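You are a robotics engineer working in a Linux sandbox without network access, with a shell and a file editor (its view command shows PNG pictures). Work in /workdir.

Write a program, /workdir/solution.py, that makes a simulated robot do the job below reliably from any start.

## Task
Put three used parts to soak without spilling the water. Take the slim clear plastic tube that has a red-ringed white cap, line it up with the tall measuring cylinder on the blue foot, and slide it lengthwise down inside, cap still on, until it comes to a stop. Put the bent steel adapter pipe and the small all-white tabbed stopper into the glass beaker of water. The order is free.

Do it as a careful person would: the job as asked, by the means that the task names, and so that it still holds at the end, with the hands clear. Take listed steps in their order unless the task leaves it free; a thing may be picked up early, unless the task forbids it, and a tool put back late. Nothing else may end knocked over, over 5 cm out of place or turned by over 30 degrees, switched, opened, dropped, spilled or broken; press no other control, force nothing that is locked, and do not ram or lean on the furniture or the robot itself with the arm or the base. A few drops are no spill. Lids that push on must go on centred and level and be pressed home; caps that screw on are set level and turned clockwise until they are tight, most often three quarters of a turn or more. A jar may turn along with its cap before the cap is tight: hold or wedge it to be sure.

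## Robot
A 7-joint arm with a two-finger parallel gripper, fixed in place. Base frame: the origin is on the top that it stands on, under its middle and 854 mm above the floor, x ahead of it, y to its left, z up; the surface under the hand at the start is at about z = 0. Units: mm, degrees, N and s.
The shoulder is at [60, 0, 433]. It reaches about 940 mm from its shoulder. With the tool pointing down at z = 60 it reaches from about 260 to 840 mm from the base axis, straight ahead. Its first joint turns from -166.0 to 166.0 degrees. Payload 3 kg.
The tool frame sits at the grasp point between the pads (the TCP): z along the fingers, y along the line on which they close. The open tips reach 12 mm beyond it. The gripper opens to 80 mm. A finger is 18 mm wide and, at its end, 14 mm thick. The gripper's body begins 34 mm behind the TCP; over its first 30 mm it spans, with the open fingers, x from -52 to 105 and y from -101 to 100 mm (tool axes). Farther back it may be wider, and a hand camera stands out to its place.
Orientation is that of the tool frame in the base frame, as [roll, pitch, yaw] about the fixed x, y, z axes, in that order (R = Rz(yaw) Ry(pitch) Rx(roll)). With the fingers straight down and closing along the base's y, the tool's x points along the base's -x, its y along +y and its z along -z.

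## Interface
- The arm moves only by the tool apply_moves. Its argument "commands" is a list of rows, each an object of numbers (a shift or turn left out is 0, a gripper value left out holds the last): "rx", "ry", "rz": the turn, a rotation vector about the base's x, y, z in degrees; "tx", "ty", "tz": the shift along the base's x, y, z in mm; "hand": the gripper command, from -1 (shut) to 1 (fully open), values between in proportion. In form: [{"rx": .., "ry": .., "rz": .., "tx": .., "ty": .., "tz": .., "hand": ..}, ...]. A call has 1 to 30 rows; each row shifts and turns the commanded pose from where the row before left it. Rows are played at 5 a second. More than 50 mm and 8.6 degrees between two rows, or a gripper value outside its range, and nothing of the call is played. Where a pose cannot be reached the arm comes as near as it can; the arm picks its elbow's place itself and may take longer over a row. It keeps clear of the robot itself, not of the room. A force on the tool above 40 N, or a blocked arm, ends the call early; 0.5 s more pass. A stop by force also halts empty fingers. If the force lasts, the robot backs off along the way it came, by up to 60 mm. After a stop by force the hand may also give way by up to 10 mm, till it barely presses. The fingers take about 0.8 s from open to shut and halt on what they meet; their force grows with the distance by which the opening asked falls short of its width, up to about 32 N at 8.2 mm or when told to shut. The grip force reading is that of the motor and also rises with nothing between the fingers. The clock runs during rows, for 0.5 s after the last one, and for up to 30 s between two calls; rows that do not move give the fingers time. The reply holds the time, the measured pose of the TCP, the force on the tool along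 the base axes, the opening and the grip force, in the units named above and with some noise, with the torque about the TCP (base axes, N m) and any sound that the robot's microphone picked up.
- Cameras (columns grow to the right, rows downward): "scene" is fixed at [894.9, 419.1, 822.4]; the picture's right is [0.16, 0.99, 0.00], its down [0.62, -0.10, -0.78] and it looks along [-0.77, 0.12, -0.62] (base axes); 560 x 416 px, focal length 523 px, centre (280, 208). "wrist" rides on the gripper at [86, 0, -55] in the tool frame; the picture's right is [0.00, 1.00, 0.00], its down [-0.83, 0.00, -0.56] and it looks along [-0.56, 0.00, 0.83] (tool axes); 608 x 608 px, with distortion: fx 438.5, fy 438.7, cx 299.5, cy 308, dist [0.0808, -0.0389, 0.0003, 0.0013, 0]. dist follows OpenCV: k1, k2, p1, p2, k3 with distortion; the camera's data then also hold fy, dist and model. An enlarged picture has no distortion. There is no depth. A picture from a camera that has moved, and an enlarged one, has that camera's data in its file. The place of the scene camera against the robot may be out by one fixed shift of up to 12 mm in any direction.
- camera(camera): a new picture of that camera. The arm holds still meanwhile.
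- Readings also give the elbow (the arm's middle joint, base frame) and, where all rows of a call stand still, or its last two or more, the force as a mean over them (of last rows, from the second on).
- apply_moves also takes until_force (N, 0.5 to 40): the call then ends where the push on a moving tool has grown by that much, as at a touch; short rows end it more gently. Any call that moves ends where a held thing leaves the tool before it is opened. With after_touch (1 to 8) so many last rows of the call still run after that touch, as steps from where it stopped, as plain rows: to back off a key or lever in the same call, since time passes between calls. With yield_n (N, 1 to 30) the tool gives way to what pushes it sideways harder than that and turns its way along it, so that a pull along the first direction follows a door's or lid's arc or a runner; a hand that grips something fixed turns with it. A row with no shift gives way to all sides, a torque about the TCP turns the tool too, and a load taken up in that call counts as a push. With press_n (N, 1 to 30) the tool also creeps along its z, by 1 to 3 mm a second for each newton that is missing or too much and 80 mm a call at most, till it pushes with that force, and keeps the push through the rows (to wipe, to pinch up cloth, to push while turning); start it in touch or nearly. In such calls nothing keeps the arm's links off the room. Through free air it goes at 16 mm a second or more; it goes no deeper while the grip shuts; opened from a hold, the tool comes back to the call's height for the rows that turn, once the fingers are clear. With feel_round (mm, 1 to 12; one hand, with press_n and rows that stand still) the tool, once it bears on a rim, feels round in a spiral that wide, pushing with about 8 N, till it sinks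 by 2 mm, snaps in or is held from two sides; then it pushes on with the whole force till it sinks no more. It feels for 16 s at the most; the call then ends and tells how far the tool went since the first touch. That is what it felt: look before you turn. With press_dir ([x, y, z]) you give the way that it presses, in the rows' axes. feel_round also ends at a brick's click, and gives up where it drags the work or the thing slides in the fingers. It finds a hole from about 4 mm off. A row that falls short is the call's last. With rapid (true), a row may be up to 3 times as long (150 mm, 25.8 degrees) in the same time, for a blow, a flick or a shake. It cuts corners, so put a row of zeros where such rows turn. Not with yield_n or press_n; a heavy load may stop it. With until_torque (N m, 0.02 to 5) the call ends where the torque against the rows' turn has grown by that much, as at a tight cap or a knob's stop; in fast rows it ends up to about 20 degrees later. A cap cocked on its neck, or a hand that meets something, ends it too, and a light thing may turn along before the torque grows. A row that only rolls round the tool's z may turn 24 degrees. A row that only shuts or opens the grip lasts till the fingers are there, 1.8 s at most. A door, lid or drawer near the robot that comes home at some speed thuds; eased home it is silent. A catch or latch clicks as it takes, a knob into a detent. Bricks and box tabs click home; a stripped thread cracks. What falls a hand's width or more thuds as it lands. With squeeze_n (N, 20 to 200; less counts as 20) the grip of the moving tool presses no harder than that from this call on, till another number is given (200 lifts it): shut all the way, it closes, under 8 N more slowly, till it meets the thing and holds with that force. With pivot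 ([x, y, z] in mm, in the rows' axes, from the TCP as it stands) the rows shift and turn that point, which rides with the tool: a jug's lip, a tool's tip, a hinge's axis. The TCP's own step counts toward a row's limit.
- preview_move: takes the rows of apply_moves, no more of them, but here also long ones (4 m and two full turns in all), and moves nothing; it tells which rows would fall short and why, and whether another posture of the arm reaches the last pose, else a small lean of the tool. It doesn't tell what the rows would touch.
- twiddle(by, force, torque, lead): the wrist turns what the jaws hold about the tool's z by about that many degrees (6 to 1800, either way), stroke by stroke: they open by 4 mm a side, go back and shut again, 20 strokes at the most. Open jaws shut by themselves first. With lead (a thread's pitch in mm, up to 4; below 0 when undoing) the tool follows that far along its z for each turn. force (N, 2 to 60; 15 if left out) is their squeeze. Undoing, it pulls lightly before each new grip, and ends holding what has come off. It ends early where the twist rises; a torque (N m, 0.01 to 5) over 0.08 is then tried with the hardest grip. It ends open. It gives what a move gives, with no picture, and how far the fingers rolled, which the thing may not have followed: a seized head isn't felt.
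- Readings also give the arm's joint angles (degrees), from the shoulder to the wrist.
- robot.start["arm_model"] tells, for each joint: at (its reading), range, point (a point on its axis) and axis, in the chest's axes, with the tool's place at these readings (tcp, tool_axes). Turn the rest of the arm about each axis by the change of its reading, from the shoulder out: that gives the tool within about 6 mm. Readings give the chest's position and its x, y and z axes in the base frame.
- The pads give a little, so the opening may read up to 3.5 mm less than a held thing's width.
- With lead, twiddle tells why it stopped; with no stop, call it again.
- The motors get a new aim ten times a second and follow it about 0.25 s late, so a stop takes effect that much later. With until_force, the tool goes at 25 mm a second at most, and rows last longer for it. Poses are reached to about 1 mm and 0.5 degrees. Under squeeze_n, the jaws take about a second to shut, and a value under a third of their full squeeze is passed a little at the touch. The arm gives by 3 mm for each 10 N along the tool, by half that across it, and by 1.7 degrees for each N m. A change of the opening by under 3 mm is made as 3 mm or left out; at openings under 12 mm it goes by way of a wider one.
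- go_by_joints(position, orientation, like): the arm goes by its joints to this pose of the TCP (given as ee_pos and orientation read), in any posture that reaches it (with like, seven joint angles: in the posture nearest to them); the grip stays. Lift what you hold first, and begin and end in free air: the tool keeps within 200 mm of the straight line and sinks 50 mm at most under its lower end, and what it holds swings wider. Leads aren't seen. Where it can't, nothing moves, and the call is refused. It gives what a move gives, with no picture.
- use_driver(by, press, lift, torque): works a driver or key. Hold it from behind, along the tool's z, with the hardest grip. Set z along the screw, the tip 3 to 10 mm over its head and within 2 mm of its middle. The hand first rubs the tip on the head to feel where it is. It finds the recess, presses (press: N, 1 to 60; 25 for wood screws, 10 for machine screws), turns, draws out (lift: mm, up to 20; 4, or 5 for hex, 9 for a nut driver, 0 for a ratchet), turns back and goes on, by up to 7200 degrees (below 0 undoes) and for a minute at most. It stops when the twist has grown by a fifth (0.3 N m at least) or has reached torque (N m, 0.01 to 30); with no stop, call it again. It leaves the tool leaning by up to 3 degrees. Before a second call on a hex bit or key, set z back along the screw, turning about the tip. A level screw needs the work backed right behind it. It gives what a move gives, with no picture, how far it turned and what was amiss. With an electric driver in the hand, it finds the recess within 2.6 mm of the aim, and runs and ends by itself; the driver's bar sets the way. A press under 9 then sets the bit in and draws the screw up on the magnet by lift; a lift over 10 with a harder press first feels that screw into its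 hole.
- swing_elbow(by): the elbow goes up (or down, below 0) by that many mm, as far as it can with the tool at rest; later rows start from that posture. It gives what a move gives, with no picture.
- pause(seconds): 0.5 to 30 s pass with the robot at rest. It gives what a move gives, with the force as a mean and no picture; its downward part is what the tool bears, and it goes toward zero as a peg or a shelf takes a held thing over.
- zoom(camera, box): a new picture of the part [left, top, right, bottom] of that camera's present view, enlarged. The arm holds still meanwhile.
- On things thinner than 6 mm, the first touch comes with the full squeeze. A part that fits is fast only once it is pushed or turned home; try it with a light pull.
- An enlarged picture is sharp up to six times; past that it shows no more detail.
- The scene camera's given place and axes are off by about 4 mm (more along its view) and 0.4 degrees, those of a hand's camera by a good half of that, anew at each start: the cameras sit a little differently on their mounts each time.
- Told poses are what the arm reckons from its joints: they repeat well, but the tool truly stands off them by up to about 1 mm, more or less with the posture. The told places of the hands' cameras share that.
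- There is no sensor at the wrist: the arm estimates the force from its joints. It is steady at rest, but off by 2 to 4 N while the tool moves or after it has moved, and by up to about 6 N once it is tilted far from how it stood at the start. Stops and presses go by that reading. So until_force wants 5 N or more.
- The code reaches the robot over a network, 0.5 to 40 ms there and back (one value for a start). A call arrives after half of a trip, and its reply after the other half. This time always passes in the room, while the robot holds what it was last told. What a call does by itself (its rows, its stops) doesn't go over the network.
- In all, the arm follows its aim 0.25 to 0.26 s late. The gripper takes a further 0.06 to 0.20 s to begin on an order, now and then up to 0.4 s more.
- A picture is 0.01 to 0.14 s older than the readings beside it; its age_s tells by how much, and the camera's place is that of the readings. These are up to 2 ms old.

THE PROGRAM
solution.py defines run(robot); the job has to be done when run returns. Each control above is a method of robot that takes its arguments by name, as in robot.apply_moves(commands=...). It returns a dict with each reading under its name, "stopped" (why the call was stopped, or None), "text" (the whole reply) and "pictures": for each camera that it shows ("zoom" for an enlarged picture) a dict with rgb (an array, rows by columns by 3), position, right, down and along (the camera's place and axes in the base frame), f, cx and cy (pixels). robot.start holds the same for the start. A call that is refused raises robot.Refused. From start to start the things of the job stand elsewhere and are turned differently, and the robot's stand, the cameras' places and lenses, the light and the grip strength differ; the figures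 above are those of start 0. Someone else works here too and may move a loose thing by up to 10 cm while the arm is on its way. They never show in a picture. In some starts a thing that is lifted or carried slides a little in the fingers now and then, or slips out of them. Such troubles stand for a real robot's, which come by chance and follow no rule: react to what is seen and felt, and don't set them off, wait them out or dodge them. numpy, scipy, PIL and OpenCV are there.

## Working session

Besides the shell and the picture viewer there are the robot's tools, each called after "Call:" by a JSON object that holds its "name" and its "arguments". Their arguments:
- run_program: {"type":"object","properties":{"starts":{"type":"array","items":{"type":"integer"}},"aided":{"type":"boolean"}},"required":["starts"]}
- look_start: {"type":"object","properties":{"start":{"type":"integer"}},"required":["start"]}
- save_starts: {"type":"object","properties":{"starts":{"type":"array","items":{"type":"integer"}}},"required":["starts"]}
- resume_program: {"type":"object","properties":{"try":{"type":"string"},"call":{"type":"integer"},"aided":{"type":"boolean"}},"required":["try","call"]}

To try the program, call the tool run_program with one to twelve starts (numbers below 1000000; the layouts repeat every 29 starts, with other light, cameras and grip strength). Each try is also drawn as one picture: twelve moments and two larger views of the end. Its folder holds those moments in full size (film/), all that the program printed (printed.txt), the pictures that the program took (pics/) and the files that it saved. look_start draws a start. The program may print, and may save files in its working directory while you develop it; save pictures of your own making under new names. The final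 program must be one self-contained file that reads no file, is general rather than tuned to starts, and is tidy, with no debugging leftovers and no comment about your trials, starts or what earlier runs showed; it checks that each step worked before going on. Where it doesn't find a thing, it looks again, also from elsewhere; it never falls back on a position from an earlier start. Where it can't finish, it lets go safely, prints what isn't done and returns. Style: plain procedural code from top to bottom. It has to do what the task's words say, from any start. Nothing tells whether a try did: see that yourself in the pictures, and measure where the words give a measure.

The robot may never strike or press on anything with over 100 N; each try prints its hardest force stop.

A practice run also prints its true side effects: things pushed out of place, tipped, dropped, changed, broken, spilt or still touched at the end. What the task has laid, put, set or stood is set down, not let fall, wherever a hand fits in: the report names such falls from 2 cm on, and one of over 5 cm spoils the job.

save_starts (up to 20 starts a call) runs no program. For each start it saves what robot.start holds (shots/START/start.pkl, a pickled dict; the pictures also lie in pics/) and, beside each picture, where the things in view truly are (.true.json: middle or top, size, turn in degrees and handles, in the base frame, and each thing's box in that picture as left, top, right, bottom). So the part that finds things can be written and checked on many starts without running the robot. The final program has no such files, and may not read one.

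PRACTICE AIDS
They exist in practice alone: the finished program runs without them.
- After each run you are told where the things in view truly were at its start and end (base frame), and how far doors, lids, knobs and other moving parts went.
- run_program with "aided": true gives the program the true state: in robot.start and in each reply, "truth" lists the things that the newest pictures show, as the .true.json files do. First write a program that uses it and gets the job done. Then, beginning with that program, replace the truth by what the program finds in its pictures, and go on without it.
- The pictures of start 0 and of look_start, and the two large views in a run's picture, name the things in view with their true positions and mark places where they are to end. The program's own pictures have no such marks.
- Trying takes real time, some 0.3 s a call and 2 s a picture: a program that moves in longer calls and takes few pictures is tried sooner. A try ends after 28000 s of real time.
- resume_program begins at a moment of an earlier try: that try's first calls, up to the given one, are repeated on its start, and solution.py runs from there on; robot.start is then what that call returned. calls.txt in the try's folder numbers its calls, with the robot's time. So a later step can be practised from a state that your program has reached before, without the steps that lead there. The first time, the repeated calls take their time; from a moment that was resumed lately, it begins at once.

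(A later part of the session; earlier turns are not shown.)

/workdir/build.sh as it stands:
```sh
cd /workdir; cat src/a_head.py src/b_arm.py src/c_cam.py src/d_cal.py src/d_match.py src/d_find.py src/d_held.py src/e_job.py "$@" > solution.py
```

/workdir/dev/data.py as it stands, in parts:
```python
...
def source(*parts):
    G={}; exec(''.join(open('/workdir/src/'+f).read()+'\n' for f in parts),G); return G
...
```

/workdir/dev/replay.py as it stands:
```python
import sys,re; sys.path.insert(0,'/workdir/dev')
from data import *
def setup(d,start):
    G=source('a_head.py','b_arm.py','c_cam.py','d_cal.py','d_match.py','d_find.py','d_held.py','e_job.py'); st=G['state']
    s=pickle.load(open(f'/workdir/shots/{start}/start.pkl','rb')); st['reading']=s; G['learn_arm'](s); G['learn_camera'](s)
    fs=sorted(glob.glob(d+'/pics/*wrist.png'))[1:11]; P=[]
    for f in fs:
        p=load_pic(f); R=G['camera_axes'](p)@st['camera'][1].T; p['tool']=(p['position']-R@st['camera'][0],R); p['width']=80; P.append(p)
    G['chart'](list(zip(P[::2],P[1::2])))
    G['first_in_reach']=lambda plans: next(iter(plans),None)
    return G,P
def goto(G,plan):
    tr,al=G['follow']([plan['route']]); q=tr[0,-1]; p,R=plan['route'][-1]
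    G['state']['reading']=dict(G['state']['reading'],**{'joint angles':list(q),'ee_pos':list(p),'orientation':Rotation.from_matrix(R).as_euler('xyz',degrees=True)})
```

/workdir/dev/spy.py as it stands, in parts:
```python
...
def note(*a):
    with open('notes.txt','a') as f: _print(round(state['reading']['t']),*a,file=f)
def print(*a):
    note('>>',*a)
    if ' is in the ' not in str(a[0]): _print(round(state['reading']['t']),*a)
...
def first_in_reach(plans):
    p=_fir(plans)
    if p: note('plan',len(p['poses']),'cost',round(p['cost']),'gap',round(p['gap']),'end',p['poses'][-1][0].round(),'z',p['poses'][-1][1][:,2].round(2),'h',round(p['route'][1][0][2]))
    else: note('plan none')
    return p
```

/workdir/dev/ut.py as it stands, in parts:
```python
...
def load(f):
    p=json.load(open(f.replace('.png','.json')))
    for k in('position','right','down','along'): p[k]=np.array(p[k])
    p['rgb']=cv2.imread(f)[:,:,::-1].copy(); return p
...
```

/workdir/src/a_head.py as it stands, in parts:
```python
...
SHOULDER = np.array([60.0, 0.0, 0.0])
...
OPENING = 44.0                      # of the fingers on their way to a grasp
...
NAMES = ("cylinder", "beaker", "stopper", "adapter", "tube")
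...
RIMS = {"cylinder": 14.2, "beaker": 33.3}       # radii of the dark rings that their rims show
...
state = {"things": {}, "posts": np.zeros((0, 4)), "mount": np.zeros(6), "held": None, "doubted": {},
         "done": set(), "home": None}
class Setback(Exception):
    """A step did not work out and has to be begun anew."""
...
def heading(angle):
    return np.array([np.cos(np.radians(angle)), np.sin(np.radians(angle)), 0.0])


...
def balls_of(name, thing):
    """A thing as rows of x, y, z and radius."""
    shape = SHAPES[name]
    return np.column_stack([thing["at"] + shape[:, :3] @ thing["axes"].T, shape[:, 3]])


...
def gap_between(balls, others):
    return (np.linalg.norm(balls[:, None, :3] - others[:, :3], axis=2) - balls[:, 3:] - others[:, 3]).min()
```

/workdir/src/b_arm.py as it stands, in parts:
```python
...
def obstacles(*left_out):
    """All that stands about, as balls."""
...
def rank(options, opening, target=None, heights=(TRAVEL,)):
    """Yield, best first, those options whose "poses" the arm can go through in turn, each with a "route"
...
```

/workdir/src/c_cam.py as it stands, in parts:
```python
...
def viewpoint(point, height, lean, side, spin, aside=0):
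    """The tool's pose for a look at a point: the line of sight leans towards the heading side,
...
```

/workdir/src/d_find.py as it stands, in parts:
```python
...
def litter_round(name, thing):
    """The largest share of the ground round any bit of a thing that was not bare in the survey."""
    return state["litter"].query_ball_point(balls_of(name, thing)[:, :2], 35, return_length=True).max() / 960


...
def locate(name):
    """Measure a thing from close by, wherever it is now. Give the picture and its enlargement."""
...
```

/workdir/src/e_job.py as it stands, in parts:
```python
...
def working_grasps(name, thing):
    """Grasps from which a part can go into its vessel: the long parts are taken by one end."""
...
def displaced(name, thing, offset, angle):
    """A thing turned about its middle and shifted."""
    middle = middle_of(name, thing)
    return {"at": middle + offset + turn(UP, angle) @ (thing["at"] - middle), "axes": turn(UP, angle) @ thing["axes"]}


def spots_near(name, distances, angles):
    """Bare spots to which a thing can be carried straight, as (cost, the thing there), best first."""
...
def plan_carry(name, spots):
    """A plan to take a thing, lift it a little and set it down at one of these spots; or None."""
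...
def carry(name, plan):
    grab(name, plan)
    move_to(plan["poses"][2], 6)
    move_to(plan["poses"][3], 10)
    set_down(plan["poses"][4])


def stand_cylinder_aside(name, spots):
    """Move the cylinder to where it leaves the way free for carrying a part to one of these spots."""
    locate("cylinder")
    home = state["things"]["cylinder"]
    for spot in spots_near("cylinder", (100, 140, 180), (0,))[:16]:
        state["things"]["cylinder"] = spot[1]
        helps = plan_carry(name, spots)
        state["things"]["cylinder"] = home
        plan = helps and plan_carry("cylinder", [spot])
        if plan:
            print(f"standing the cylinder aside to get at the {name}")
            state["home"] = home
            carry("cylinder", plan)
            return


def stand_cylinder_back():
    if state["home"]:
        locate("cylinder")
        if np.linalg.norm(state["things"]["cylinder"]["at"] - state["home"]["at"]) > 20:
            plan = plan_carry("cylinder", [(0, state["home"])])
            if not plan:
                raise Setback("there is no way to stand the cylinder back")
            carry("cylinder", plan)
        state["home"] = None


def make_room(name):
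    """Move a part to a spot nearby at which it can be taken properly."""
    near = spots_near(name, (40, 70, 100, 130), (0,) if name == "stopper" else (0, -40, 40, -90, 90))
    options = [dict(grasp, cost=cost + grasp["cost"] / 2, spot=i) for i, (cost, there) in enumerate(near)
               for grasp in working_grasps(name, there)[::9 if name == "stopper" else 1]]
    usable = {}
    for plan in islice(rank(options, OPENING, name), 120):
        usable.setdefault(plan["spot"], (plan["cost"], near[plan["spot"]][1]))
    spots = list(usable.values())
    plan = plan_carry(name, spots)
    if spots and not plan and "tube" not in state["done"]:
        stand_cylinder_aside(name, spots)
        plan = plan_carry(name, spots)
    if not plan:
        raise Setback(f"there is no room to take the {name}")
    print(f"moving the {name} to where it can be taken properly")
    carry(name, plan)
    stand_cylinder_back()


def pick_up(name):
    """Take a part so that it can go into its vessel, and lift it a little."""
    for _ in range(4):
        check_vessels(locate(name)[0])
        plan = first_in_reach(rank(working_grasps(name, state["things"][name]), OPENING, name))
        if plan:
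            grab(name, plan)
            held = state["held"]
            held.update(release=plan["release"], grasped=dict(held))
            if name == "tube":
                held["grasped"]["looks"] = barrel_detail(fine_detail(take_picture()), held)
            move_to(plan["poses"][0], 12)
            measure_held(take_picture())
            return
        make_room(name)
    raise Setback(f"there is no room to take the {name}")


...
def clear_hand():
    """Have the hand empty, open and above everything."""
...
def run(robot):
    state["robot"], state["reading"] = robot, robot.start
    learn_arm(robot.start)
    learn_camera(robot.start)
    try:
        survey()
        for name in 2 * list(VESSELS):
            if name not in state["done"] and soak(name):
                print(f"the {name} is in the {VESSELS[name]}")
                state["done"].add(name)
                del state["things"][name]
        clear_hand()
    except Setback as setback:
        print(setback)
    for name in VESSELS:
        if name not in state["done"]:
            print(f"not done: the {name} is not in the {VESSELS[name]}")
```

View /tmp/m.png

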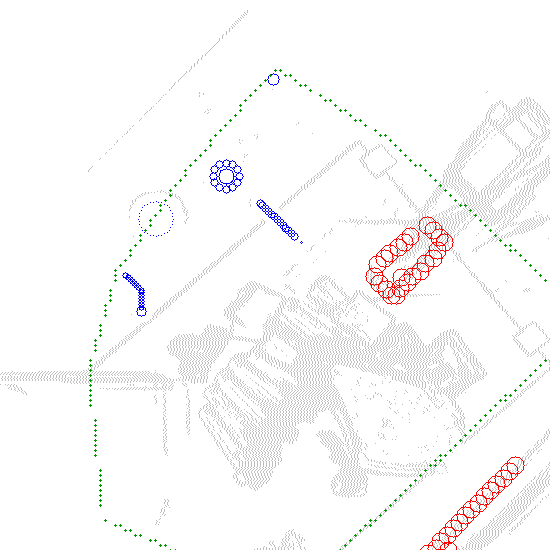

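```bash
cd /workdir; cat > /tmp/e4.py <<'EOF'
import sys; sys.path.insert(0,'/workdir/dev')
from replay import *
G=source('a_head.py','b_arm.py','c_cam.py','d_cal.py','d_match.py','d_find.py','d_held.py','e_job.py'); st=G['state']
s=pickle.load(open('/workdir/shots/122/start.pkl','rb')); st['reading']=s; G['learn_arm'](s); G['learn_camera'](s)
st.update(pickle.load(open('/tmp/s122.pkl','rb'))); G['first_in_reach']=lambda plans: next(iter(plans),None)
globals().update({k:v for k,v in G.items() if not k.startswith('__')})
name='stopper'
goto(G,next(rank([{'cost':0,'poses':[viewpoint(st['things']['cylinder']['at'],450,0,70,25)]}],80)))
near = spots_near(name, (40, 70, 100, 130), (0,))
options = [dict(grasp, cost=cost + grasp["cost"] / 2, spot=i) for i, (cost, there) in enumerate(near) for grasp in working_grasps(name, there)[::9]]
usable = {}
for plan in islice(rank(options, OPENING, name), 120): usable.setdefault(plan["spot"], (plan["cost"], near[plan["spot"]][1]))
spots=list(usable.values()); print([(round(c),t['at'][:2].round()) for c,t in spots])
home=st['things']['cylinder']
for c,t in spots_near('cylinder',(100,140,180),(0,)):
    st['things']['cylinder']=t; t0=time.time()
    w=next(rank(working_grasps(name,st['things'][name]),OPENING,name),None)
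    h=plan_carry(name,spots); st['things']['cylinder']=home
    print(round(c),t['at'][:2].round(),'direct',w and (round(w['cost']),round(w['gap'])),'carry',h and (round(h['cost']),round(h['gap'])),round(time.time()-t0,1))
EOF
python /tmp/e4.py
```

```text
[(49, array([396., 705.])), (77, array([459., 727.])), (30, array([411., 679.]))]
12 [252. 698.] direct None carry None 0.5
12 [339. 648.] direct None carry None 0.6
14 [302. 685.] direct None carry None 0.4
15 [373. 668.] direct None carry None 0.5
15 [322. 719.] direct None carry None 0.2
19 [408. 688.] direct None carry None 0.5
20 [252. 498.] direct None carry None 1.1
22 [152. 598.] direct (56, 18) carry (132, 18) 1.1
25 [392. 598.] direct (72, 10) carry None 0.8
25 [252. 458.] direct None carry None 1.1
29 [432. 598.] direct (33, 31) carry None 0.7
29 [252. 418.] direct None carry None 1.0
30 [252. 738.] direct None carry None 0.4
```

```bash
cd /workdir; python - <<'EOF'
p='src/e_job.py'; s=open(p).read()
a=s.index('def stand_cylinder_aside'); b=s.index('def stand_cylinder_back')
s=s[:a]+'''def plan_grasp(name):
    """A plan to take a part so that it can go into its vessel; or None."""
    return first_in_reach(rank(working_grasps(name, state["things"][name]), OPENING, name))


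def stand_cylinder_aside(name, spots):
    """Move the cylinder to where it best leaves the way free for taking a part, or for carrying that
    to one of these spots. With the tube in it, the cylinder could not be stood back."""
    locate("cylinder")
    home, choices = state["things"]["cylinder"], []
    for cost, there in spots_near("cylinder", (100, 140, 180), (0,))[:20]:
        state["things"]["cylinder"] = there
        helps = (name != "tube" and plan_grasp(name)) or plan_carry(name, spots)
        state["things"]["cylinder"] = home
        if helps:
            to_beaker = np.linalg.norm((there["at"] - state["things"]["beaker"]["at"])[:2])
            choices.append((cost + helps["cost"] + max(0, 170 - to_beaker), there))
    plan = plan_carry("cylinder", choices)
    if not plan:
        raise Setback(f"there is no room to take the {name}")
    print(f"standing the cylinder aside to get at the {name}")
    state["home"] = home
    carry("cylinder", plan)


'''+s[b:]
s=s.replace('''    if spots and not plan and "tube" not in state["done"]:
        stand_cylinder_aside(name, spots)
        plan = plan_carry(name, spots)
''','''    if not plan and not state["home"] and "tube" not in state["done"]:
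        stand_cylinder_aside(name, spots)
        if name != "tube" and plan_grasp(name):
            return
        plan = plan_carry(name, spots)
''')
s=s.replace('''    """Move a part to a spot nearby at which it can be taken properly."""''','''    """Move a part to a spot nearby at which it can be taken properly, or the cylinder out of the way."""''')
s=s.replace('''        plan = first_in_reach(rank(working_grasps(name, state["things"][name]), OPENING, name))
        if plan:
            grab''','''        plan = plan_grasp(name)
        if plan:
            grab''')
s=s.replace('''                del state["things"][name]
        clear_hand()
''','''                del state["things"][name]
        clear_hand()
        stand_cylinder_back()
''')
open(p,'w').write(s)
EOF
bash build.sh dev/spy.py; python -c "import solution"
```

```text
(no output)
```

Call:
{"name": "run_program", "arguments": {"starts": [116,122,124,130,132,134,135,136,137,139,140,142], "aided": true}}

```text
start 116: the program ran to its end; ended at 267 s after 201 calls; force stops 0; side effects: none; picture: runs/036_start116/film.png
truly, at the start (base frame, mm): plastic reservoir tube middle [366.0, 497.0, 9.0], turned -135.0 degrees; measuring cylinder middle [296.0, 803.0, 121.0], turned 74.0 degrees; white tabbed stopper middle [6.0, 603.0, 6.0], turned 8.0 degrees; lab beaker middle [233.0, 591.0, 44.0], turned 155.0 degrees; bent steel adapter middle [68.0, 359.0, 5.0], turned -135.0 degrees; front carton flap middle [592.0, 455.0, 314.0], turned to 104.0 degrees (shut 0.0, open 180.0); back carton flap middle [639.0, 408.0, 314.0], turned to 104.0 degrees (shut 0.0, open 180.0)
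truly, at the end (base frame, mm): plastic reservoir tube middle [297.0, 802.0, 196.0], turned -119.0 degrees; measuring cylinder middle [296.0, 803.0, 121.0], turned 74.0 degrees; lab beaker middle [233.0, 591.0, 44.0], turned 155.0 degrees; bent steel adapter middle [230.0, 588.0, 41.0], turned -180.0 degrees; red-ringed cap middle [297.0, 802.0, 255.0], turned -119.0 degrees
truly, parts that move: front carton flap turns from 0 (shut) to 180 (open) degrees: 104 at the start, 104 to 104 on the way, 104 at the end; back carton flap turns from 0 (shut) to 180 (open) degrees: 104 at the start, 104 to 104 on the way, 104 at the end; valve knob turns from 0 (shut) to 180 (open) degrees: -0 at the start, -0 to -0 on the way, -0 at the end
212 the tube has slid by 48 mm in the fingers

start 122: the program ran to its end; ended at 354 s after 260 calls; force stops 0; side effects: none; picture: runs/036_start122/film.png
truly, at the start (base frame, mm): plastic reservoir tube middle [366.0, 497.0, 9.0], turned -135.0 degrees; measuring cylinder middle [252.0, 596.0, 121.0], turned 42.0 degrees; white tabbed stopper middle [345.0, 791.0, 6.0], turned 64.0 degrees; lab beaker middle [113.0, 511.0, 44.0], turned 164.0 degrees; bent steel adapter middle [68.0, 359.0, 5.0], turned -135.0 degrees; front carton flap middle [591.0, 455.0, 314.0], turned to 104.0 degrees (shut 0.0, open 180.0); back carton flap middle [639.0, 408.0, 314.0], turned to 104.0 degrees (shut 0.0, open 180.0)
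truly, at the end (base frame, mm): plastic reservoir tube middle [252.0, 597.0, 196.0], turned -90.0 degrees; measuring cylinder middle [253.0, 597.0, 121.0], turned 41.0 degrees; lab beaker middle [113.0, 514.0, 44.0], turned 163.0 degrees; bent steel adapter middle [113.0, 514.0, 45.0], turned -143.0 degrees; red-ringed cap middle [252.0, 597.0, 255.0], turned -90.0 degrees; front carton flap middle [591.0, 455.0, 314.0], turned to 104.0 degrees (shut 0.0, open 180.0)
truly, parts that move: front carton flap turns from 0 (shut) to 180 (open) degrees: 104 at the start, 104 to 104 on the way, 104 at the end; back carton flap turns from 0 (shut) to 180 (open) degrees: 104 at the start, 104 to 104 on the way, 104 at the end; valve knob turns from 0 (shut) to 180 (open) degrees: -0 at the start, -0 to -0 on the way, -0 at the end
77 standing the cylinder aside to get at the stopper
109 MOVED cylinder [394.0, 598.0, 125.0] 41.0 -> [392.0, 598.0, 121.0] 41.0 0 apply_moves tool [392.7, 597.6, 224.3]
253 the adapter has slid by 16 mm in the fingers

start 124: the program ran to its end; ended at 312 s after 229 calls; force stops 0; side effects: none; picture: runs/036_start124/film.png
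truly, at the start (base frame, mm): plastic reservoir tube middle [610.0, 92.0, 9.0], turned 180.0 degrees; measuring cylinder middle [496.0, 279.0, 121.0], turned -40.0 degrees; white tabbed stopper middle [416.0, 357.0, 6.0], turned -73.0 degrees; lab beaker middle [332.0, 416.0, 44.0], turned 72.0 degrees; bent steel adapter middle [302.0, 205.0, 5.0], turned 180.0 degrees
truly, at the end (base frame, mm): plastic reservoir tube middle [498.0, 277.0, 196.0], turned -74.0 degrees; measuring cylinder middle [496.0, 279.0, 121.0], turned -40.0 degrees; white tabbed stopper middle [346.0, 402.0, 33.0], turned 89.0 degrees; lab beaker middle [332.0, 416.0, 44.0], turned 72.0 degrees; bent steel adapter middle [335.0, 417.0, 41.0], turned 62.0 degrees; red-ringed cap middle [498.0, 277.0, 255.0], turned -74.0 degrees
truly, parts that move: front carton flap turns from 0 (shut) to 180 (open) degrees: 104 at the start, 104 to 104 on the way, 104 at the end; back carton flap turns from 0 (shut) to 180 (open) degrees: 104 at the start, 104 to 104 on the way, 104 at the end; valve knob turns from 0 (shut) to 180 (open) degrees: -0 at the start, -0 to -0 on the way, -0 at the end
166 the adapter has slid by 19 mm in the fingers
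188 moving the tube to where it can be taken properly
285 the tube did not go home; drawing it out again

start 130: the program ran to its end; ended at 277 s after 203 calls; force stops 0; side effects: none; picture: runs/036_start130/film.png
truly, at the start (base frame, mm): plastic reservoir tube middle [610.0, 92.0, 9.0], turned 180.0 degrees; measuring cylinder middle [571.0, 413.0, 121.0], turned 154.0 degrees; white tabbed stopper middle [444.0, 401.0, 6.0], turned -80.0 degrees; lab beaker middle [336.0, 402.0, 44.0], turned -146.0 degrees; bent steel adapter middle [302.0, 205.0, 5.0], turned 180.0 degrees; front carton flap middle [740.0, -97.0, 314.0], turned to 104.0 degrees (shut 0.0, open 180.0); back carton flap middle [740.0, -164.0, 314.0], turned to 104.0 degrees (shut 0.0, open 180.0); tall carton middle [740.0, -130.0, 150.0], turned 180.0 degrees
truly, at the end (base frame, mm): plastic reservoir tube middle [570.0, 413.0, 196.0], turned -135.0 degrees; measuring cylinder middle [571.0, 413.0, 121.0], turned 154.0 degrees; white tabbed stopper middle [322.0, 404.0, 33.0], turned -143.0 degrees; lab beaker middle [336.0, 402.0, 44.0], turned -146.0 degrees; bent steel adapter middle [339.0, 402.0, 42.0], turned -88.0 degrees; red-ringed cap middle [570.0, 413.0, 255.0], turned -135.0 degrees
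truly, parts that move: front carton flap turns from 0 (shut) to 180 (open) degrees: 104 at the start, 104 to 104 on the way, 104 at the end; back carton flap turns from 0 (shut) to 180 (open) degrees: 104 at the start, 104 to 104 on the way, 104 at the end; valve knob turns from 0 (shut) to 180 (open) degrees: -0 at the start, -0 to -0 on the way, -0 at the end
223 the tube has slid by 57 mm in the fingers

start 132: the program ran to its end; ended at 274 s after 197 calls; force stops 0; side effects: none; picture: runs/036_start132/film.png
truly, at the start (base frame, mm): plastic reservoir tube middle [402.0, 461.0, 9.0], turned -135.0 degrees; measuring cylinder middle [136.0, 630.0, 121.0], turned -13.0 degrees; white tabbed stopper middle [57.0, 528.0, 6.0], turned -154.0 degrees; lab beaker middle [279.0, 602.0, 44.0], turned -75.0 degrees; bent steel adapter middle [104.0, 324.0, 5.0], turned -135.0 degrees
truly, at the end (base frame, mm): plastic reservoir tube middle [136.0, 629.0, 196.0], turned -105.0 degrees; measuring cylinder middle [136.0, 630.0, 121.0], turned -13.0 degrees; white tabbed stopper middle [264.0, 590.0, 33.0], turned 18.0 degrees; lab beaker middle [279.0, 602.0, 44.0], turned -75.0 degrees; bent steel adapter middle [282.0, 602.0, 41.0], turned -48.0 degrees; red-ringed cap middle [136.0, 629.0, 255.0], turned -105.0 degrees
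truly, parts that move: front carton flap turns from 0 (shut) to 180 (open) degrees: 104 at the start, 104 to 104 on the way, 104 at the end; back carton flap turns from 0 (shut) to 180 (open) degrees: 104 at the start, 104 to 104 on the way, 104 at the end; valve knob turns from 0 (shut) to 180 (open) degrees: -0 at the start, -0 to -0 on the way, -0 at the end

start 134: the program ran to its end; ended at 266 s after 197 calls; force stops 0; side effects: none; picture: runs/036_start134/film.png
truly, at the start (base frame, mm): plastic reservoir tube middle [610.0, 92.0, 9.0], turned 180.0 degrees; measuring cylinder middle [628.0, 233.0, 121.0], turned 2.0 degrees; white tabbed stopper middle [411.0, 296.0, 6.0], turned -156.0 degrees; lab beaker middle [284.0, 376.0, 44.0], turned -54.0 degrees; bent steel adapter middle [302.0, 205.0, 5.0], turned 180.0 degrees; front carton flap middle [740.0, -97.0, 314.0], turned to 104.0 degrees (shut 0.0, open 180.0); back carton flap middle [740.0, -164.0, 314.0], turned to 104.0 degrees (shut 0.0, open 180.0)
truly, at the end (base frame, mm): plastic reservoir tube middle [628.0, 231.0, 196.0], turned -164.0 degrees; measuring cylinder middle [628.0, 233.0, 121.0], turned 2.0 degrees; lab beaker middle [284.0, 376.0, 44.0], turned -54.0 degrees; red-ringed cap middle [628.0, 231.0, 255.0], turned -164.0 degrees; front carton flap middle [740.0, -97.0, 314.0], turned to 104.0 degrees (shut 0.0, open 180.0); back carton flap middle [740.0, -164.0, 314.0], turned to 104.0 degrees (shut 0.0, open 180.0)
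truly, parts that move: front carton flap turns from 0 (shut) to 180 (open) degrees: 104 at the start, 104 to 104 on the way, 104 at the end; back carton flap turns from 0 (shut) to 180 (open) degrees: 104 at the start, 104 to 104 on the way, 104 at the end; valve knob turns from 0 (shut) to 180 (open) degrees: -0 at the start, -0 to -0 on the way, -0 at the end
210 the tube has slid by 49 mm in the fingers

start 135: the program ran to its end; ended at 280 s after 209 calls; force stops 0; side effects: none; picture: runs/036_start135/film.png
truly, at the start (base frame, mm): plastic reservoir tube middle [402.0, 461.0, 9.0], turned -135.0 degrees; measuring cylinder middle [332.0, 648.0, 121.0], turned 158.0 degrees; white tabbed stopper middle [147.0, 374.0, 6.0], turned -26.0 degrees; lab beaker middle [6.0, 481.0, 44.0], turned -137.0 degrees; bent steel adapter middle [104.0, 324.0, 5.0], turned -135.0 degrees
truly, at the end (base frame, mm): plastic reservoir tube middle [334.0, 646.0, 196.0], turned -149.0 degrees; measuring cylinder middle [332.0, 648.0, 121.0], turned 158.0 degrees; lab beaker middle [6.0, 481.0, 44.0], turned -137.0 degrees; bent steel adapter middle [6.0, 480.0, 41.0], turned 26.0 degrees; red-ringed cap middle [334.0, 646.0, 255.0], turned -149.0 degrees; front carton flap middle [627.0, 420.0, 314.0], turned to 104.0 degrees (shut 0.0, open 180.0)
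truly, parts that move: front carton flap turns from 0 (shut) to 180 (open) degrees: 104 at the start, 104 to 104 on the way, 104 at the end; back carton flap turns from 0 (shut) to 180 (open) degrees: 104 at the start, 104 to 104 on the way, 104 at the end; valve knob turns from 0 (shut) to 180 (open) degrees: -0 at the start, -0 to -0 on the way, -0 at the end
76 the stopper is no longer where it was
224 the tube has slid by 62 mm in the fingers

start 136: the program ran to its end; ended at 330 s after 244 calls; force stops 0; side effects: none; picture: runs/036_start136/film.png
truly, at the start (base frame, mm): plastic reservoir tube middle [366.0, 497.0, 9.0], turned -135.0 degrees; measuring cylinder middle [247.0, 758.0, 121.0], turned 155.0 degrees; white tabbed stopper middle [88.0, 589.0, 6.0], turned -3.0 degrees; lab beaker middle [206.0, 483.0, 44.0], turned 37.0 degrees; bent steel adapter middle [68.0, 359.0, 5.0], turned -135.0 degrees; front carton flap middle [592.0, 455.0, 314.0], turned to 104.0 degrees (shut 0.0, open 180.0)
truly, at the end (base frame, mm): plastic reservoir tube middle [248.0, 757.0, 196.0], turned -150.0 degrees; measuring cylinder middle [247.0, 758.0, 121.0], turned 155.0 degrees; lab beaker middle [206.0, 482.0, 44.0], turned 37.0 degrees; red-ringed cap middle [248.0, 757.0, 255.0], turned -150.0 degrees
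truly, parts that move: front carton flap turns from 0 (shut) to 180 (open) degrees: 104 at the start, 104 to 104 on the way, 104 at the end; back carton flap turns from 0 (shut) to 180 (open) degrees: 104 at the start, 104 to 104 on the way, 104 at the end; valve knob turns from 0 (shut) to 180 (open) degrees: -0 at the start, -0 to -0 on the way, -0 at the end
214 moving the tube to where it can be taken properly

start 137: the program ran to its end; ended at 255 s after 199 calls; force stops 0; side effects: none; picture: runs/036_start137/film.png
truly, at the start (base frame, mm): plastic reservoir tube middle [331.0, 461.0, 9.0], turned -135.0 degrees; measuring cylinder middle [319.0, 717.0, 121.0], turned -135.0 degrees; white tabbed stopper middle [113.0, 557.0, 6.0], turned -68.0 degrees; lab beaker middle [16.0, 519.0, 44.0], turned -28.0 degrees; bent steel adapter middle [33.0, 324.0, 5.0], turned -135.0 degrees; front carton flap middle [556.0, 420.0, 314.0], turned to 104.0 degrees (shut 0.0, open 180.0); back carton flap middle [603.0, 372.0, 314.0], turned to 104.0 degrees (shut 0.0, open 180.0)
truly, at the end (base frame, mm): plastic reservoir tube middle [319.0, 718.0, 196.0], turned -105.0 degrees; measuring cylinder middle [319.0, 717.0, 121.0], turned -135.0 degrees; lab beaker middle [16.0, 519.0, 44.0], turned -29.0 degrees; red-ringed cap middle [319.0, 718.0, 255.0], turned -105.0 degrees; front carton flap middle [556.0, 420.0, 314.0], turned to 104.0 degrees (shut 0.0, open 180.0)
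truly, parts that move: front carton flap turns from 0 (shut) to 180 (open) degrees: 104 at the start, 104 to 104 on the way, 104 at the end; back carton flap turns from 0 (shut) to 180 (open) degrees: 104 at the start, 104 to 104 on the way, 104 at the end; valve knob turns from 0 (shut) to 180 (open) degrees: -0 at the start, -0 to -0 on the way, -0 at the end

start 139: the program ran to its end; ended at 260 s after 193 calls; force stops 0; side effects: none; picture: runs/036_start139/film.png
truly, at the start (base frame, mm): plastic reservoir tube middle [331.0, 461.0, 9.0], turned -135.0 degrees; measuring cylinder middle [393.0, 774.0, 121.0], turned -173.0 degrees; white tabbed stopper middle [384.0, 569.0, 6.0], turned 37.0 degrees; lab beaker middle [-1.0, 568.0, 44.0], turned -7.0 degrees; bent steel adapter middle [33.0, 324.0, 5.0], turned -135.0 degrees
truly, at the end (base frame, mm): plastic reservoir tube middle [393.0, 773.0, 196.0], turned -120.0 degrees; measuring cylinder middle [393.0, 774.0, 121.0], turned -173.0 degrees; lab beaker middle [-1.0, 568.0, 44.0], turned -7.0 degrees; bent steel adapter middle [3.0, 564.0, 42.0], turned -127.0 degrees; red-ringed cap middle [393.0, 773.0, 255.0], turned -120.0 degrees; front carton flap middle [556.0, 420.0, 314.0], turned to 104.0 degrees (shut 0.0, open 180.0)
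truly, parts that move: front carton flap turns from 0 (shut) to 180 (open) degrees: 104 at the start, 104 to 104 on the way, 104 at the end; back carton flap turns from 0 (shut) to 180 (open) degrees: 104 at the start, 104 to 104 on the way, 104 at the end; valve knob turns from 0 (shut) to 180 (open) degrees: -0 at the start, -0 to -0 on the way, -0 at the end

start 140: the program ran to its end; ended at 277 s after 219 calls; force stops 0; side effects: none; picture: runs/036_start140/film.png
truly, at the start (base frame, mm): plastic reservoir tube middle [610.0, 92.0, 9.0], turned 180.0 degrees; measuring cylinder middle [709.0, 347.0, 121.0], turned -91.0 degrees; white tabbed stopper middle [370.0, 280.0, 6.0], turned -64.0 degrees; lab beaker middle [285.0, 387.0, 44.0], turned -87.0 degrees; bent steel adapter middle [302.0, 205.0, 5.0], turned 180.0 degrees
truly, at the end (base frame, mm): plastic reservoir tube middle [708.0, 347.0, 196.0], turned -150.0 degrees; measuring cylinder middle [709.0, 347.0, 121.0], turned -91.0 degrees; lab beaker middle [285.0, 387.0, 44.0], turned -87.0 degrees; bent steel adapter middle [285.0, 388.0, 42.0], turned 19.0 degrees; red-ringed cap middle [708.0, 347.0, 255.0], turned -150.0 degrees
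truly, parts that move: front carton flap turns from 0 (shut) to 180 (open) degrees: 104 at the start, 104 to 104 on the way, 104 at the end; back carton flap turns from 0 (shut) to 180 (open) degrees: 104 at the start, 104 to 104 on the way, 104 at the end; valve knob turns from 0 (shut) to 180 (open) degrees: -0 at the start, -0 to -0 on the way, -0 at the end
76 the stopper is no longer where it was
174 the adapter has slid by 13 mm in the fingers

start 142: the program ran to its end; ended at 300 s after 226 calls; force stops 0; side effects: none; picture: runs/036_start142/film.png
truly, at the start (base frame, mm): plastic reservoir tube middle [331.0, 461.0, 9.0], turned -135.0 degrees; measuring cylinder middle [397.0, 738.0, 121.0], turned -82.0 degrees; white tabbed stopper middle [217.0, 523.0, 6.0], turned -85.0 degrees; lab beaker middle [66.0, 441.0, 44.0], turned -31.0 degrees; bent steel adapter middle [33.0, 324.0, 5.0], turned -135.0 degrees; front carton flap middle [556.0, 420.0, 314.0], turned to 104.0 degrees (shut 0.0, open 180.0); back carton flap middle [603.0, 372.0, 314.0], turned to 104.0 degrees (shut 0.0, open 180.0)
truly, at the end (base frame, mm): plastic reservoir tube middle [396.0, 740.0, 196.0], turned -121.0 degrees; measuring cylinder middle [397.0, 738.0, 121.0], turned -82.0 degrees; lab beaker middle [69.0, 442.0, 44.0], turned -32.0 degrees; bent steel adapter middle [72.0, 441.0, 42.0], turned 25.0 degrees; red-ringed cap middle [396.0, 740.0, 255.0], turned -121.0 degrees; front carton flap middle [556.0, 420.0, 314.0], turned to 104.0 degrees (shut 0.0, open 180.0); back carton flap middle [603.0, 372.0, 314.0], turned to 104.0 degrees (shut 0.0, open 180.0)
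truly, parts that move: front carton flap turns from 0 (shut) to 180 (open) degrees: 104 at the start, 104 to 104 on the way, 104 at the end; back carton flap turns from 0 (shut) to 180 (open) degrees: 104 at the start, 104 to 104 on the way, 104 at the end; valve knob turns from 0 (shut) to 180 (open) degrees: -0 at the start, -0 to -0 on the way, -0 at the end
119 moving the adapter to where it can be taken properly
201 MOVED beaker [66.0, 441.0, 44.0] -31.0 -> [69.0, 442.0, 44.0] -32.0 0 apply_moves tool [69.2, 437.5, 114.8]
270 the tube did not go home; drawing it out again
```

```bash
cd /workdir; for d in runs/036_*; do echo ${d:9} $(grep "share" $d/notes.txt | cut -d' ' -f3-) ; done; for s in 130 135; do echo $s; grep "tube" runs/036_start$s/notes.txt | grep -v chart| cut -c1-150; done; echo 142; awk '$1>=170 && $1<=290' runs/036_start142/notes.txt | cut -c1-150; echo 122;  awk '$1>=225 && $1<=280' runs/036_start122/notes.txt | cut -c1-150
```

```text
start116 stopper 0.099 [233.0, 594.0, 31.0] adapter 0.109 [230.0, 588.0, 41.0] tube 0.037 [297.0, 802.0, 196.0]
start122 stopper 0.1 [109.0, 518.0, 31.0] adapter 0.077 [113.0, 514.0, 45.0] tube 0.04 [252.0, 597.0, 196.0]
start124 stopper 0.096 [336.0, 414.0, 31.0] adapter 0.1 [335.0, 417.0, 41.0] tube 0.034 [498.0, 277.0, 196.0]
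start130 stopper 0.101 [336.0, 400.0, 31.0] adapter 0.12 [339.0, 402.0, 42.0] tube 0.042 [570.0, 413.0, 196.0]
start132 stopper 0.101 [279.0, 602.0, 31.0] adapter 0.175 [282.0, 602.0, 41.0] tube 0.046 [136.0, 629.0, 196.0]
start134 stopper 0.1 [288.0, 376.0, 31.0] adapter 0.084 [286.0, 375.0, 42.0] tube 0.049 [628.0, 231.0, 196.0]
start135 stopper 0.098 [9.0, 483.0, 31.0] adapter 0.168 [6.0, 480.0, 41.0] tube 0.038 [334.0, 646.0, 196.0]
start136 stopper 0.097 [209.0, 488.0, 31.0] adapter 0.113 [204.0, 486.0, 41.0] tube 0.037 [248.0, 757.0, 196.0]
start137 stopper 0.088 [21.0, 521.0, 31.0] adapter 0.149 [18.0, 518.0, 42.0] tube 0.042 [319.0, 718.0, 196.0]
start139 stopper 0.1 [3.0, 572.0, 31.0] adapter 0.101 [3.0, 564.0, 42.0] tube 0.047 [393.0, 773.0, 196.0]
start140 stopper 0.097 [286.0, 391.0, 31.0] adapter 0.095 [285.0, 388.0, 42.0] tube 0.042 [708.0, 347.0, 196.0]
start142 stopper 0.096 [69.0, 440.0, 31.0] adapter 0.14 [72.0, 441.0, 42.0] tube 0.035 [396.0, 740.0, 196.0]
130
201 fit tube 1.11 [ 1. -1.] rough 0.88 cam z 450
213 fit tube 1.20 [2. 2.] rough 1.11 cam z 172
222 SLID tube [57.  0. 37.] [35. -1. 64.] z 81.7 w 16.4
223 track tube 0.53 slide 56.6 [array([-0.1, -0.4,  1.8]), array([ 33.4,   0.6, -39.2])]
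223 >> the tube has slid by 57 mm in the fingers
234 track tube 0.56 slide 2.3 [array([ 0.7, -0.1,  3. ]), array([ 0.2, -1.1,  2.3])]
247 track tube 0.53 slide 1.2 [array([0. , 0.8, 2.5]), array([-0.6, -0.2,  2.7])]
275 share tube 0.042 [570.0, 413.0, 196.0]
275 >> the tube is in the cylinder
135
204 fit tube 1.02 [0.5 0.5] rough 0.75 cam z 450
214 fit tube 1.15 [-1.  2.] rough 1.02 cam z 156
223 SLID tube [64. -0. 20.] [49.  0. 55.] z 81.4 w 16.3
224 track tube 0.6 slide 61.7 [array([-0.2,  0. ,  1.7]), array([ 24.2,  -0.5, -50.4])]
224 >> the tube has slid by 62 mm in the fingers
240 track tube 0.56 slide 0.4 [array([0.2, 2.1, 1.5]), array([0.4, 1.8, 1.7])]
252 track tube 0.58 slide 1.2 [array([ 0.3, -1. ,  1.4]), array([-0.4, -0.7,  2. ])]
278 share tube 0.038 [334.0, 646.0, 196.0]
278 >> the tube is in the cylinder
142
171 MOVED adapter [159.0, 324.0, 9.0] -134.0 -> [156.0, 323.0, 9.0] -136.0 90 apply_moves tool [144.5, 360.6, 9.0]
174 track adapter 0.28 slide 5.8
174 plan 1 cost 38 gap 60 end [ 57. 388. 192.] z [ 0.59  0.2  -0.78] h 181
184 fit beaker 1.47 [ 1.7 -1. ] rough 1.21 cam z 279
184 track adapter 0.31 slide 7.6
184 plan 2 cost 39 gap 60 end [ 69. 438. 115.] z [-0.84 -0.48 -0.26] h 193
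190 SLID adapter [35. 17.  1.] [36. 18. -0.] z 192.2 w 11.1
195 fit beaker 0.00 [ -0.4 -14.8] rough 1.47 cam z 133
195 track adapter 0.36 slide 3.6
201 >> MOVED beaker [66.0, 441.0, 44.0] -31.0 -> [69.0, 442.0, 44.0] -32.0 0 apply_moves tool [69.2, 437.5, 114.8]
202 track adapter 0.33 slide 5.1
210 plan 1 cost 63 gap 60 end [ 69. 481. 357.] z [-0.01 -0.56 -0.83] h 379
217 fit beaker 1.56 [ 0.4 -2. ] rough 0.6 cam z 449
217 share adapter 0.14 [72.0, 441.0, 42.0]
217 >> the adapter is in the beaker
220 plan 1 cost 58 gap 60 end [342. 505. 357.] z [-0.27 -0.49 -0.83] h 378
224 fit tube 1.04 [-0.5  0. ] rough 0.75 cam z 450
224 plan 2 cost 5 gap 60 end [282. 510.  12.] z [ 0.35 -0.36 -0.87] h 400
234 fit tube 1.09 [0.5 1. ] rough 1.04 cam z 172
245 track tube 0.87 slide 0.0 [array([-0.7,  0.8,  0. ]), array([-0.7,  0.8,  0. ])]
245 plan 1 cost 59 gap 58 end [366. 693. 362.] z [ 0.62 -0.05 -0.78] h 266
252 fit cylinder 1.38 [-0.1 -0.3] rough 0.57 cam z 448
252 track tube 0.7 slide 1.0 [array([-0.8,  1.2, -0.8]), array([-0.8,  2.2, -0.8])]
252 plan 2 cost 5 gap 60 end [399. 736. 264.] z [-0.61  0.61 -0.5 ] h 415
263 track tube 0.72 slide 1.9 [array([-2. ,  2.7,  3.5]), array([-2.4,  2.7,  1.7])]
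270 stop [399.2, 735.6, 352.1] [-0.8, 0.1, -0.2] 16.6 stopped in row 11: the force on the tool changed by as much 
270 >> the tube did not go home; drawing it out again
272 track tube 0.74 slide 1.5 [array([-1.2,  1.9,  1.3]), array([-1.9,  1.9,  0. ])]
286 stop [396.5, 737.9, 266.5] [0.6, 0.0, -2.0] 16.6 stopped in row 14: the force on the tool changed by as much 
122
227 track adapter 0.29 slide 6.7
227 plan 1 cost 62 gap 60 end [110. 564. 192.] z [ 0.57 -0.26 -0.78] h 340
241 fit beaker 1.41 [-2.6  0.8] rough 1.03 cam z 279
241 track adapter 0.33 slide 8.0
241 plan 2 cost 52 gap 29 end [111. 516. 115.] z [ 0.48 -0.84 -0.26] h 186
251 SLID adapter [ 18. -13.   2.] [ 23. -13.   1.] z 180.3 w 11.0
253 fit beaker 0.02 [1.3 7.4] rough 1.41 cam z 118
253 track adapter 0.3 slide 15.6
253 >> the adapter has slid by 16 mm in the fingers
253 plan 2 cost 39 gap 45 end [104. 521. 117.] z [ 0.7  -0.7  -0.13] h 185
260 fit beaker 0.00 [ -4.7 -13. ] rough 1.41 cam z 118
260 track adapter 0.28 slide 4.3
265 SLID adapter [ 22. -12.   0.] [ 25. -13.  -0.] z 116.8 w 11.0
266 track adapter 0.22 slide 7.8
275 plan 1 cost 62 gap 60 end [ 70. 517. 357.] z [ 0.56 -0.05 -0.83] h 378
```

```bash
cd /workdir; cat > dev/astray.py <<'EOF'

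RNG=np.random.default_rng(int(abs(time.time()))%1000)
def astray(n,why):
    th=state['things'][n]
    for _ in range(200):
        new=displaced(n,th,RNG.uniform(40,100)*heading(RNG.uniform(0,360)),0 if n in RIMS else RNG.uniform(-30,30))
        if gap_between(balls_of(n,new),obstacles(n))>25 and litter_round(n,new)<0.3 and np.linalg.norm((new['at']-SHOULDER)[:2])<800: break
    print('ASTRAY',why,n,(new['at']-th['at']).round()); state['things'][n]=dict(new,score=1)
_chart2=chart
MODE=[None]
def chart(pairs):
    _chart2(pairs); MODE[0]=int(state['things']['stopper']['at'][0])%2; note('mode',MODE[0])
    if MODE[0]:
        for n in NAMES: astray(n,'after the survey')
_locate=locate; SEEN=set()
def locate(n):
    r=_locate(n)
    if not MODE[0] and n not in SEEN:
        SEEN.add(n); PENDING.append(n)
    return r
PENDING=[]
_cv=check_vessels
def check_vessels(p):
    _cv(p)
    while PENDING: astray(PENDING.pop(),'after the look')
EOF
bash build.sh dev/spy.py dev/astray.py; python -c "import solution"
```

```text
(no output)
```

Call:
{"name": "run_program", "arguments": {"starts": [143,145,147,152,156], "aided": true}}

```text
start 143: the program ran to its end; ended at 377 s after 306 calls; force stops 0; side effects: none; picture: runs/037_start143/film.png
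truly, at the start (base frame, mm): plastic reservoir tube middle [402.0, 461.0, 9.0], turned -135.0 degrees; measuring cylinder middle [430.0, 766.0, 121.0], turned -131.0 degrees; white tabbed stopper middle [22.0, 488.0, 6.0], turned 98.0 degrees; lab beaker middle [287.0, 652.0, 44.0], turned -40.0 degrees; bent steel adapter middle [104.0, 324.0, 5.0], turned -135.0 degrees; front carton flap middle [627.0, 420.0, 314.0], turned to 104.0 degrees (shut 0.0, open 180.0); back carton flap middle [674.0, 373.0, 314.0], turned to 104.0 degrees (shut 0.0, open 180.0)
truly, at the end (base frame, mm): plastic reservoir tube middle [430.0, 767.0, 196.0], turned -135.0 degrees; measuring cylinder middle [430.0, 766.0, 121.0], turned -131.0 degrees; white tabbed stopper middle [302.0, 665.0, 33.0], turned 80.0 degrees; lab beaker middle [287.0, 652.0, 44.0], turned -40.0 degrees; bent steel adapter middle [288.0, 650.0, 42.0], turned -173.0 degrees; red-ringed cap middle [430.0, 767.0, 255.0], turned -135.0 degrees; front carton flap middle [627.0, 420.0, 314.0], turned to 104.0 degrees (shut 0.0, open 180.0)
truly, parts that move: front carton flap turns from 0 (shut) to 180 (open) degrees: 104 at the start, 104 to 104 on the way, 104 at the end; back carton flap turns from 0 (shut) to 180 (open) degrees: 104 at the start, 104 to 104 on the way, 104 at the end; valve knob turns from 0 (shut) to 180 (open) degrees: -0 at the start, -0 to -0 on the way, -0 at the end
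70 ASTRAY after the look stopper [-30.  90.   0.]
78 the stopper is no longer where it was
88 found the stopper at another place
113 ASTRAY after the look beaker [18. 45.  0.]
130 found the beaker at another place
159 ASTRAY after the look adapter [-23.  45.   0.]
168 the adapter is no longer where it was
243 ASTRAY after the look tube [-54. -53.   0.]
255 the tube is no longer where it was
269 found the tube at another place
296 ASTRAY after the look cylinder [-75. -28.   0.]
322 the tube did not go home; drawing it out again
338 found the cylinder at another place

start 145: the program ran to its end; ended at 438 s after 340 calls; force stops 0; side effects: none; picture: runs/037_start145/film.png
truly, at the start (base frame, mm): plastic reservoir tube middle [366.0, 497.0, 9.0], turned -135.0 degrees; measuring cylinder middle [296.0, 803.0, 121.0], turned 74.0 degrees; white tabbed stopper middle [6.0, 603.0, 6.0], turned 8.0 degrees; lab beaker middle [233.0, 591.0, 44.0], turned 155.0 degrees; bent steel adapter middle [68.0, 359.0, 5.0], turned -135.0 degrees
truly, at the end (base frame, mm): plastic reservoir tube middle [298.0, 802.0, 196.0], turned 165.0 degrees; measuring cylinder middle [296.0, 803.0, 121.0], turned 74.0 degrees; white tabbed stopper middle [245.0, 607.0, 33.0], turned -95.0 degrees; lab beaker middle [233.0, 591.0, 44.0], turned 155.0 degrees; red-ringed cap middle [298.0, 802.0, 255.0], turned 165.0 degrees; front carton flap middle [591.0, 455.0, 314.0], turned to 104.0 degrees (shut 0.0, open 180.0)
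truly, parts that move: front carton flap turns from 0 (shut) to 180 (open) degrees: 104 at the start, 104 to 104 on the way, 104 at the end; back carton flap turns from 0 (shut) to 180 (open) degrees: 104 at the start, 104 to 104 on the way, 104 at the end; valve knob turns from 0 (shut) to 180 (open) degrees: -0 at the start, -0 to -0 on the way, -0 at the end
67 ASTRAY after the look stopper [10. 44.  0.]
85 the fingers missed the stopper
116 ASTRAY after the look beaker [67. 38.  0.]
130 searching the bench for the beaker
175 found the beaker at another place
205 ASTRAY after the look adapter [ 10. -70.   0.]
215 the adapter is no longer where it was
231 found the adapter at another place
295 ASTRAY after the look tube [  5. -85.   0.]
308 the tube is no longer where it was
322 found the tube at another place
349 ASTRAY after the look cylinder [ 47. -54.   0.]
376 the tube did not go home; drawing it out again
392 found the cylinder at another place

start 147: the program ran to its end; ended at 413 s after 323 calls; force stops 0; side effects: none; picture: runs/037_start147/film.png
truly, at the start (base frame, mm): plastic reservoir tube middle [331.0, 532.0, 9.0], turned -135.0 degrees; measuring cylinder middle [370.0, 688.0, 121.0], turned -56.0 degrees; white tabbed stopper middle [208.0, 721.0, 6.0], turned -150.0 degrees; lab beaker middle [27.0, 678.0, 44.0], turned 113.0 degrees; bent steel adapter middle [33.0, 394.0, 5.0], turned -135.0 degrees
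truly, at the end (base frame, mm): plastic reservoir tube middle [370.0, 686.0, 196.0], turned -150.0 degrees; measuring cylinder middle [370.0, 688.0, 121.0], turned -57.0 degrees; lab beaker middle [27.0, 678.0, 44.0], turned 113.0 degrees; red-ringed cap middle [370.0, 686.0, 255.0], turned -150.0 degrees; front carton flap middle [556.0, 490.0, 314.0], turned to 104.0 degrees (shut 0.0, open 180.0); tall carton middle [580.0, 467.0, 150.0], turned -135.0 degrees
truly, parts that move: front carton flap turns from 0 (shut) to 180 (open) degrees: 104 at the start, 104 to 104 on the way, 104 at the end; back carton flap turns from 0 (shut) to 180 (open) degrees: 104 at the start, 104 to 104 on the way, 104 at the end; valve knob turns from 0 (shut) to 180 (open) degrees: -0 at the start, -0 to -0 on the way, -0 at the end
72 ASTRAY after the look stopper [18. 45.  0.]
80 the stopper is no longer where it was
90 found the stopper at another place
114 ASTRAY after the look beaker [-5. 59.  0.]
132 found the beaker at another place
161 ASTRAY after the look adapter [-45. -39.   0.]
171 the adapter is no longer where it was
186 found the adapter at another place
272 ASTRAY after the look tube [ 91. -47.   0.]
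283 the tube is no longer where it was
298 found the tube at another place
327 ASTRAY after the look cylinder [ 50. -11.   0.]
356 the tube did not go home; drawing it out again
370 found the cylinder at another place

start 152: the program ran to its end; ended at 669 s after 511 calls; force stops 0; side effects: reservoir/cap was pushed out of place; reservoir/cap came off; picture: runs/037_start152/film.png
truly, at the start (base frame, mm): plastic reservoir tube middle [331.0, 532.0, 9.0], turned -135.0 degrees; measuring cylinder middle [176.0, 605.0, 121.0], turned 56.0 degrees; white tabbed stopper middle [377.0, 655.0, 6.0], turned -166.0 degrees; lab beaker middle [36.0, 693.0, 44.0], turned 39.0 degrees; bent steel adapter middle [33.0, 394.0, 5.0], turned -135.0 degrees
truly, at the end (base frame, mm): plastic reservoir tube middle [327.0, 529.0, 9.0], turned -136.0 degrees; measuring cylinder middle [176.0, 605.0, 121.0], turned 56.0 degrees; white tabbed stopper middle [20.0, 703.0, 33.0], turned -32.0 degrees; lab beaker middle [36.0, 693.0, 44.0], turned 39.0 degrees; bent steel adapter middle [37.0, 693.0, 42.0], turned -136.0 degrees
truly, parts that move: front carton flap turns from 0 (shut) to 180 (open) degrees: 104 at the start, 104 to 104 on the way, 104 at the end; back carton flap turns from 0 (shut) to 180 (open) degrees: 104 at the start, 104 to 104 on the way, 104 at the end; valve knob turns from 0 (shut) to 180 (open) degrees: -0 at the start, -0 to -0 on the way, -0 at the end
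66 ASTRAY after the look stopper [-45.  13.   0.]
79 the stopper is no longer where it was
89 found the stopper at another place
97 the stopper is no longer where it was
131 ASTRAY after the look beaker [ 31. -39.   0.]
159 found the beaker at another place
186 ASTRAY after the look adapter [ 7. 43.  0.]
196 the adapter is no longer where it was
294 ASTRAY after the look tube [-13.  47.   0.]
294 moving the tube to where it can be taken properly
313 the tube is no longer where it was
343 the tube has slid by 74 mm in the fingers
353 ASTRAY after the look cylinder [ 5. 47.  0.]
380 the tube did not go home; drawing it out again
396 found the cylinder at another place
416 the tube did not go home; drawing it out again
424 the tube did not go home; drawing it out again
434 the tube did not go home; drawing it out again
441 the tube did not go home; drawing it out again
450 the tube did not go home; drawing it out again
452 the tube does not go into the cylinder
503 the tube has shifted too far in the fingers
521 searching the bench for the tube
552 searching the bench for the tube
586 the tube is nowhere to be seen
597 searching the bench for the tube
629 searching the bench for the tube
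664 the tube is nowhere to be seen
669 not done: the tube is not in the cylinder

start 156: the program ran to its end; ended at 446 s after 356 calls; force stops 1, the hardest at 40 N; side effects: none; picture: runs/037_start156/film.png
truly, at the start (base frame, mm): plastic reservoir tube middle [610.0, 42.0, 9.0], turned 180.0 degrees; measuring cylinder middle [711.0, 150.0, 121.0], turned -138.0 degrees; white tabbed stopper middle [647.0, 263.0, 6.0], turned 97.0 degrees; lab beaker middle [237.0, 268.0, 44.0], turned 156.0 degrees; bent steel adapter middle [302.0, 155.0, 5.0], turned 180.0 degrees
truly, at the end (base frame, mm): plastic reservoir tube middle [712.0, 149.0, 196.0], turned 165.0 degrees; measuring cylinder middle [711.0, 150.0, 121.0], turned -138.0 degrees; lab beaker middle [237.0, 269.0, 44.0], turned 157.0 degrees; red-ringed cap middle [712.0, 148.0, 255.0], turned 165.0 degrees; front carton flap middle [740.0, -147.0, 314.0], turned to 104.0 degrees (shut 0.0, open 180.0); back carton flap middle [740.0, -214.0, 314.0], turned to 104.0 degrees (shut 0.0, open 180.0); tall carton middle [740.0, -180.0, 150.0], turned 180.0 degrees
truly, parts that move: front carton flap turns from 0 (shut) to 180 (open) degrees: 104 at the start, 104 to 104 on the way, 104 at the end; back carton flap turns from 0 (shut) to 180 (open) degrees: 104 at the start, 104 to 104 on the way, 104 at the end; valve knob turns from 0 (shut) to 180 (open) degrees: -0 at the start, -0 to -0 on the way, -0 at the end
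66 ASTRAY after the look stopper [-30.  90.   0.]
73 the stopper is no longer where it was
84 found the stopper at another place
109 ASTRAY after the look beaker [18. 45.  0.]
124 found the beaker at another place
151 ASTRAY after the look adapter [-24.  45.   0.]
159 there is no room to take the adapter
167 ASTRAY after the look cylinder [ 82. -29.   0.]
246 ASTRAY after the look tube [22. 91.  0.]
254 the tube is no longer where it was
268 found the tube at another place
268 moving the tube to where it can be taken properly
336 the tube has shifted too far in the fingers
351 stop [616.6, 70.4, 118.4] [0.0, -1.2, 1.9] 16.5 stopped in row 12: the force on the tool passed its limit at
352 a move fell short (None)
```

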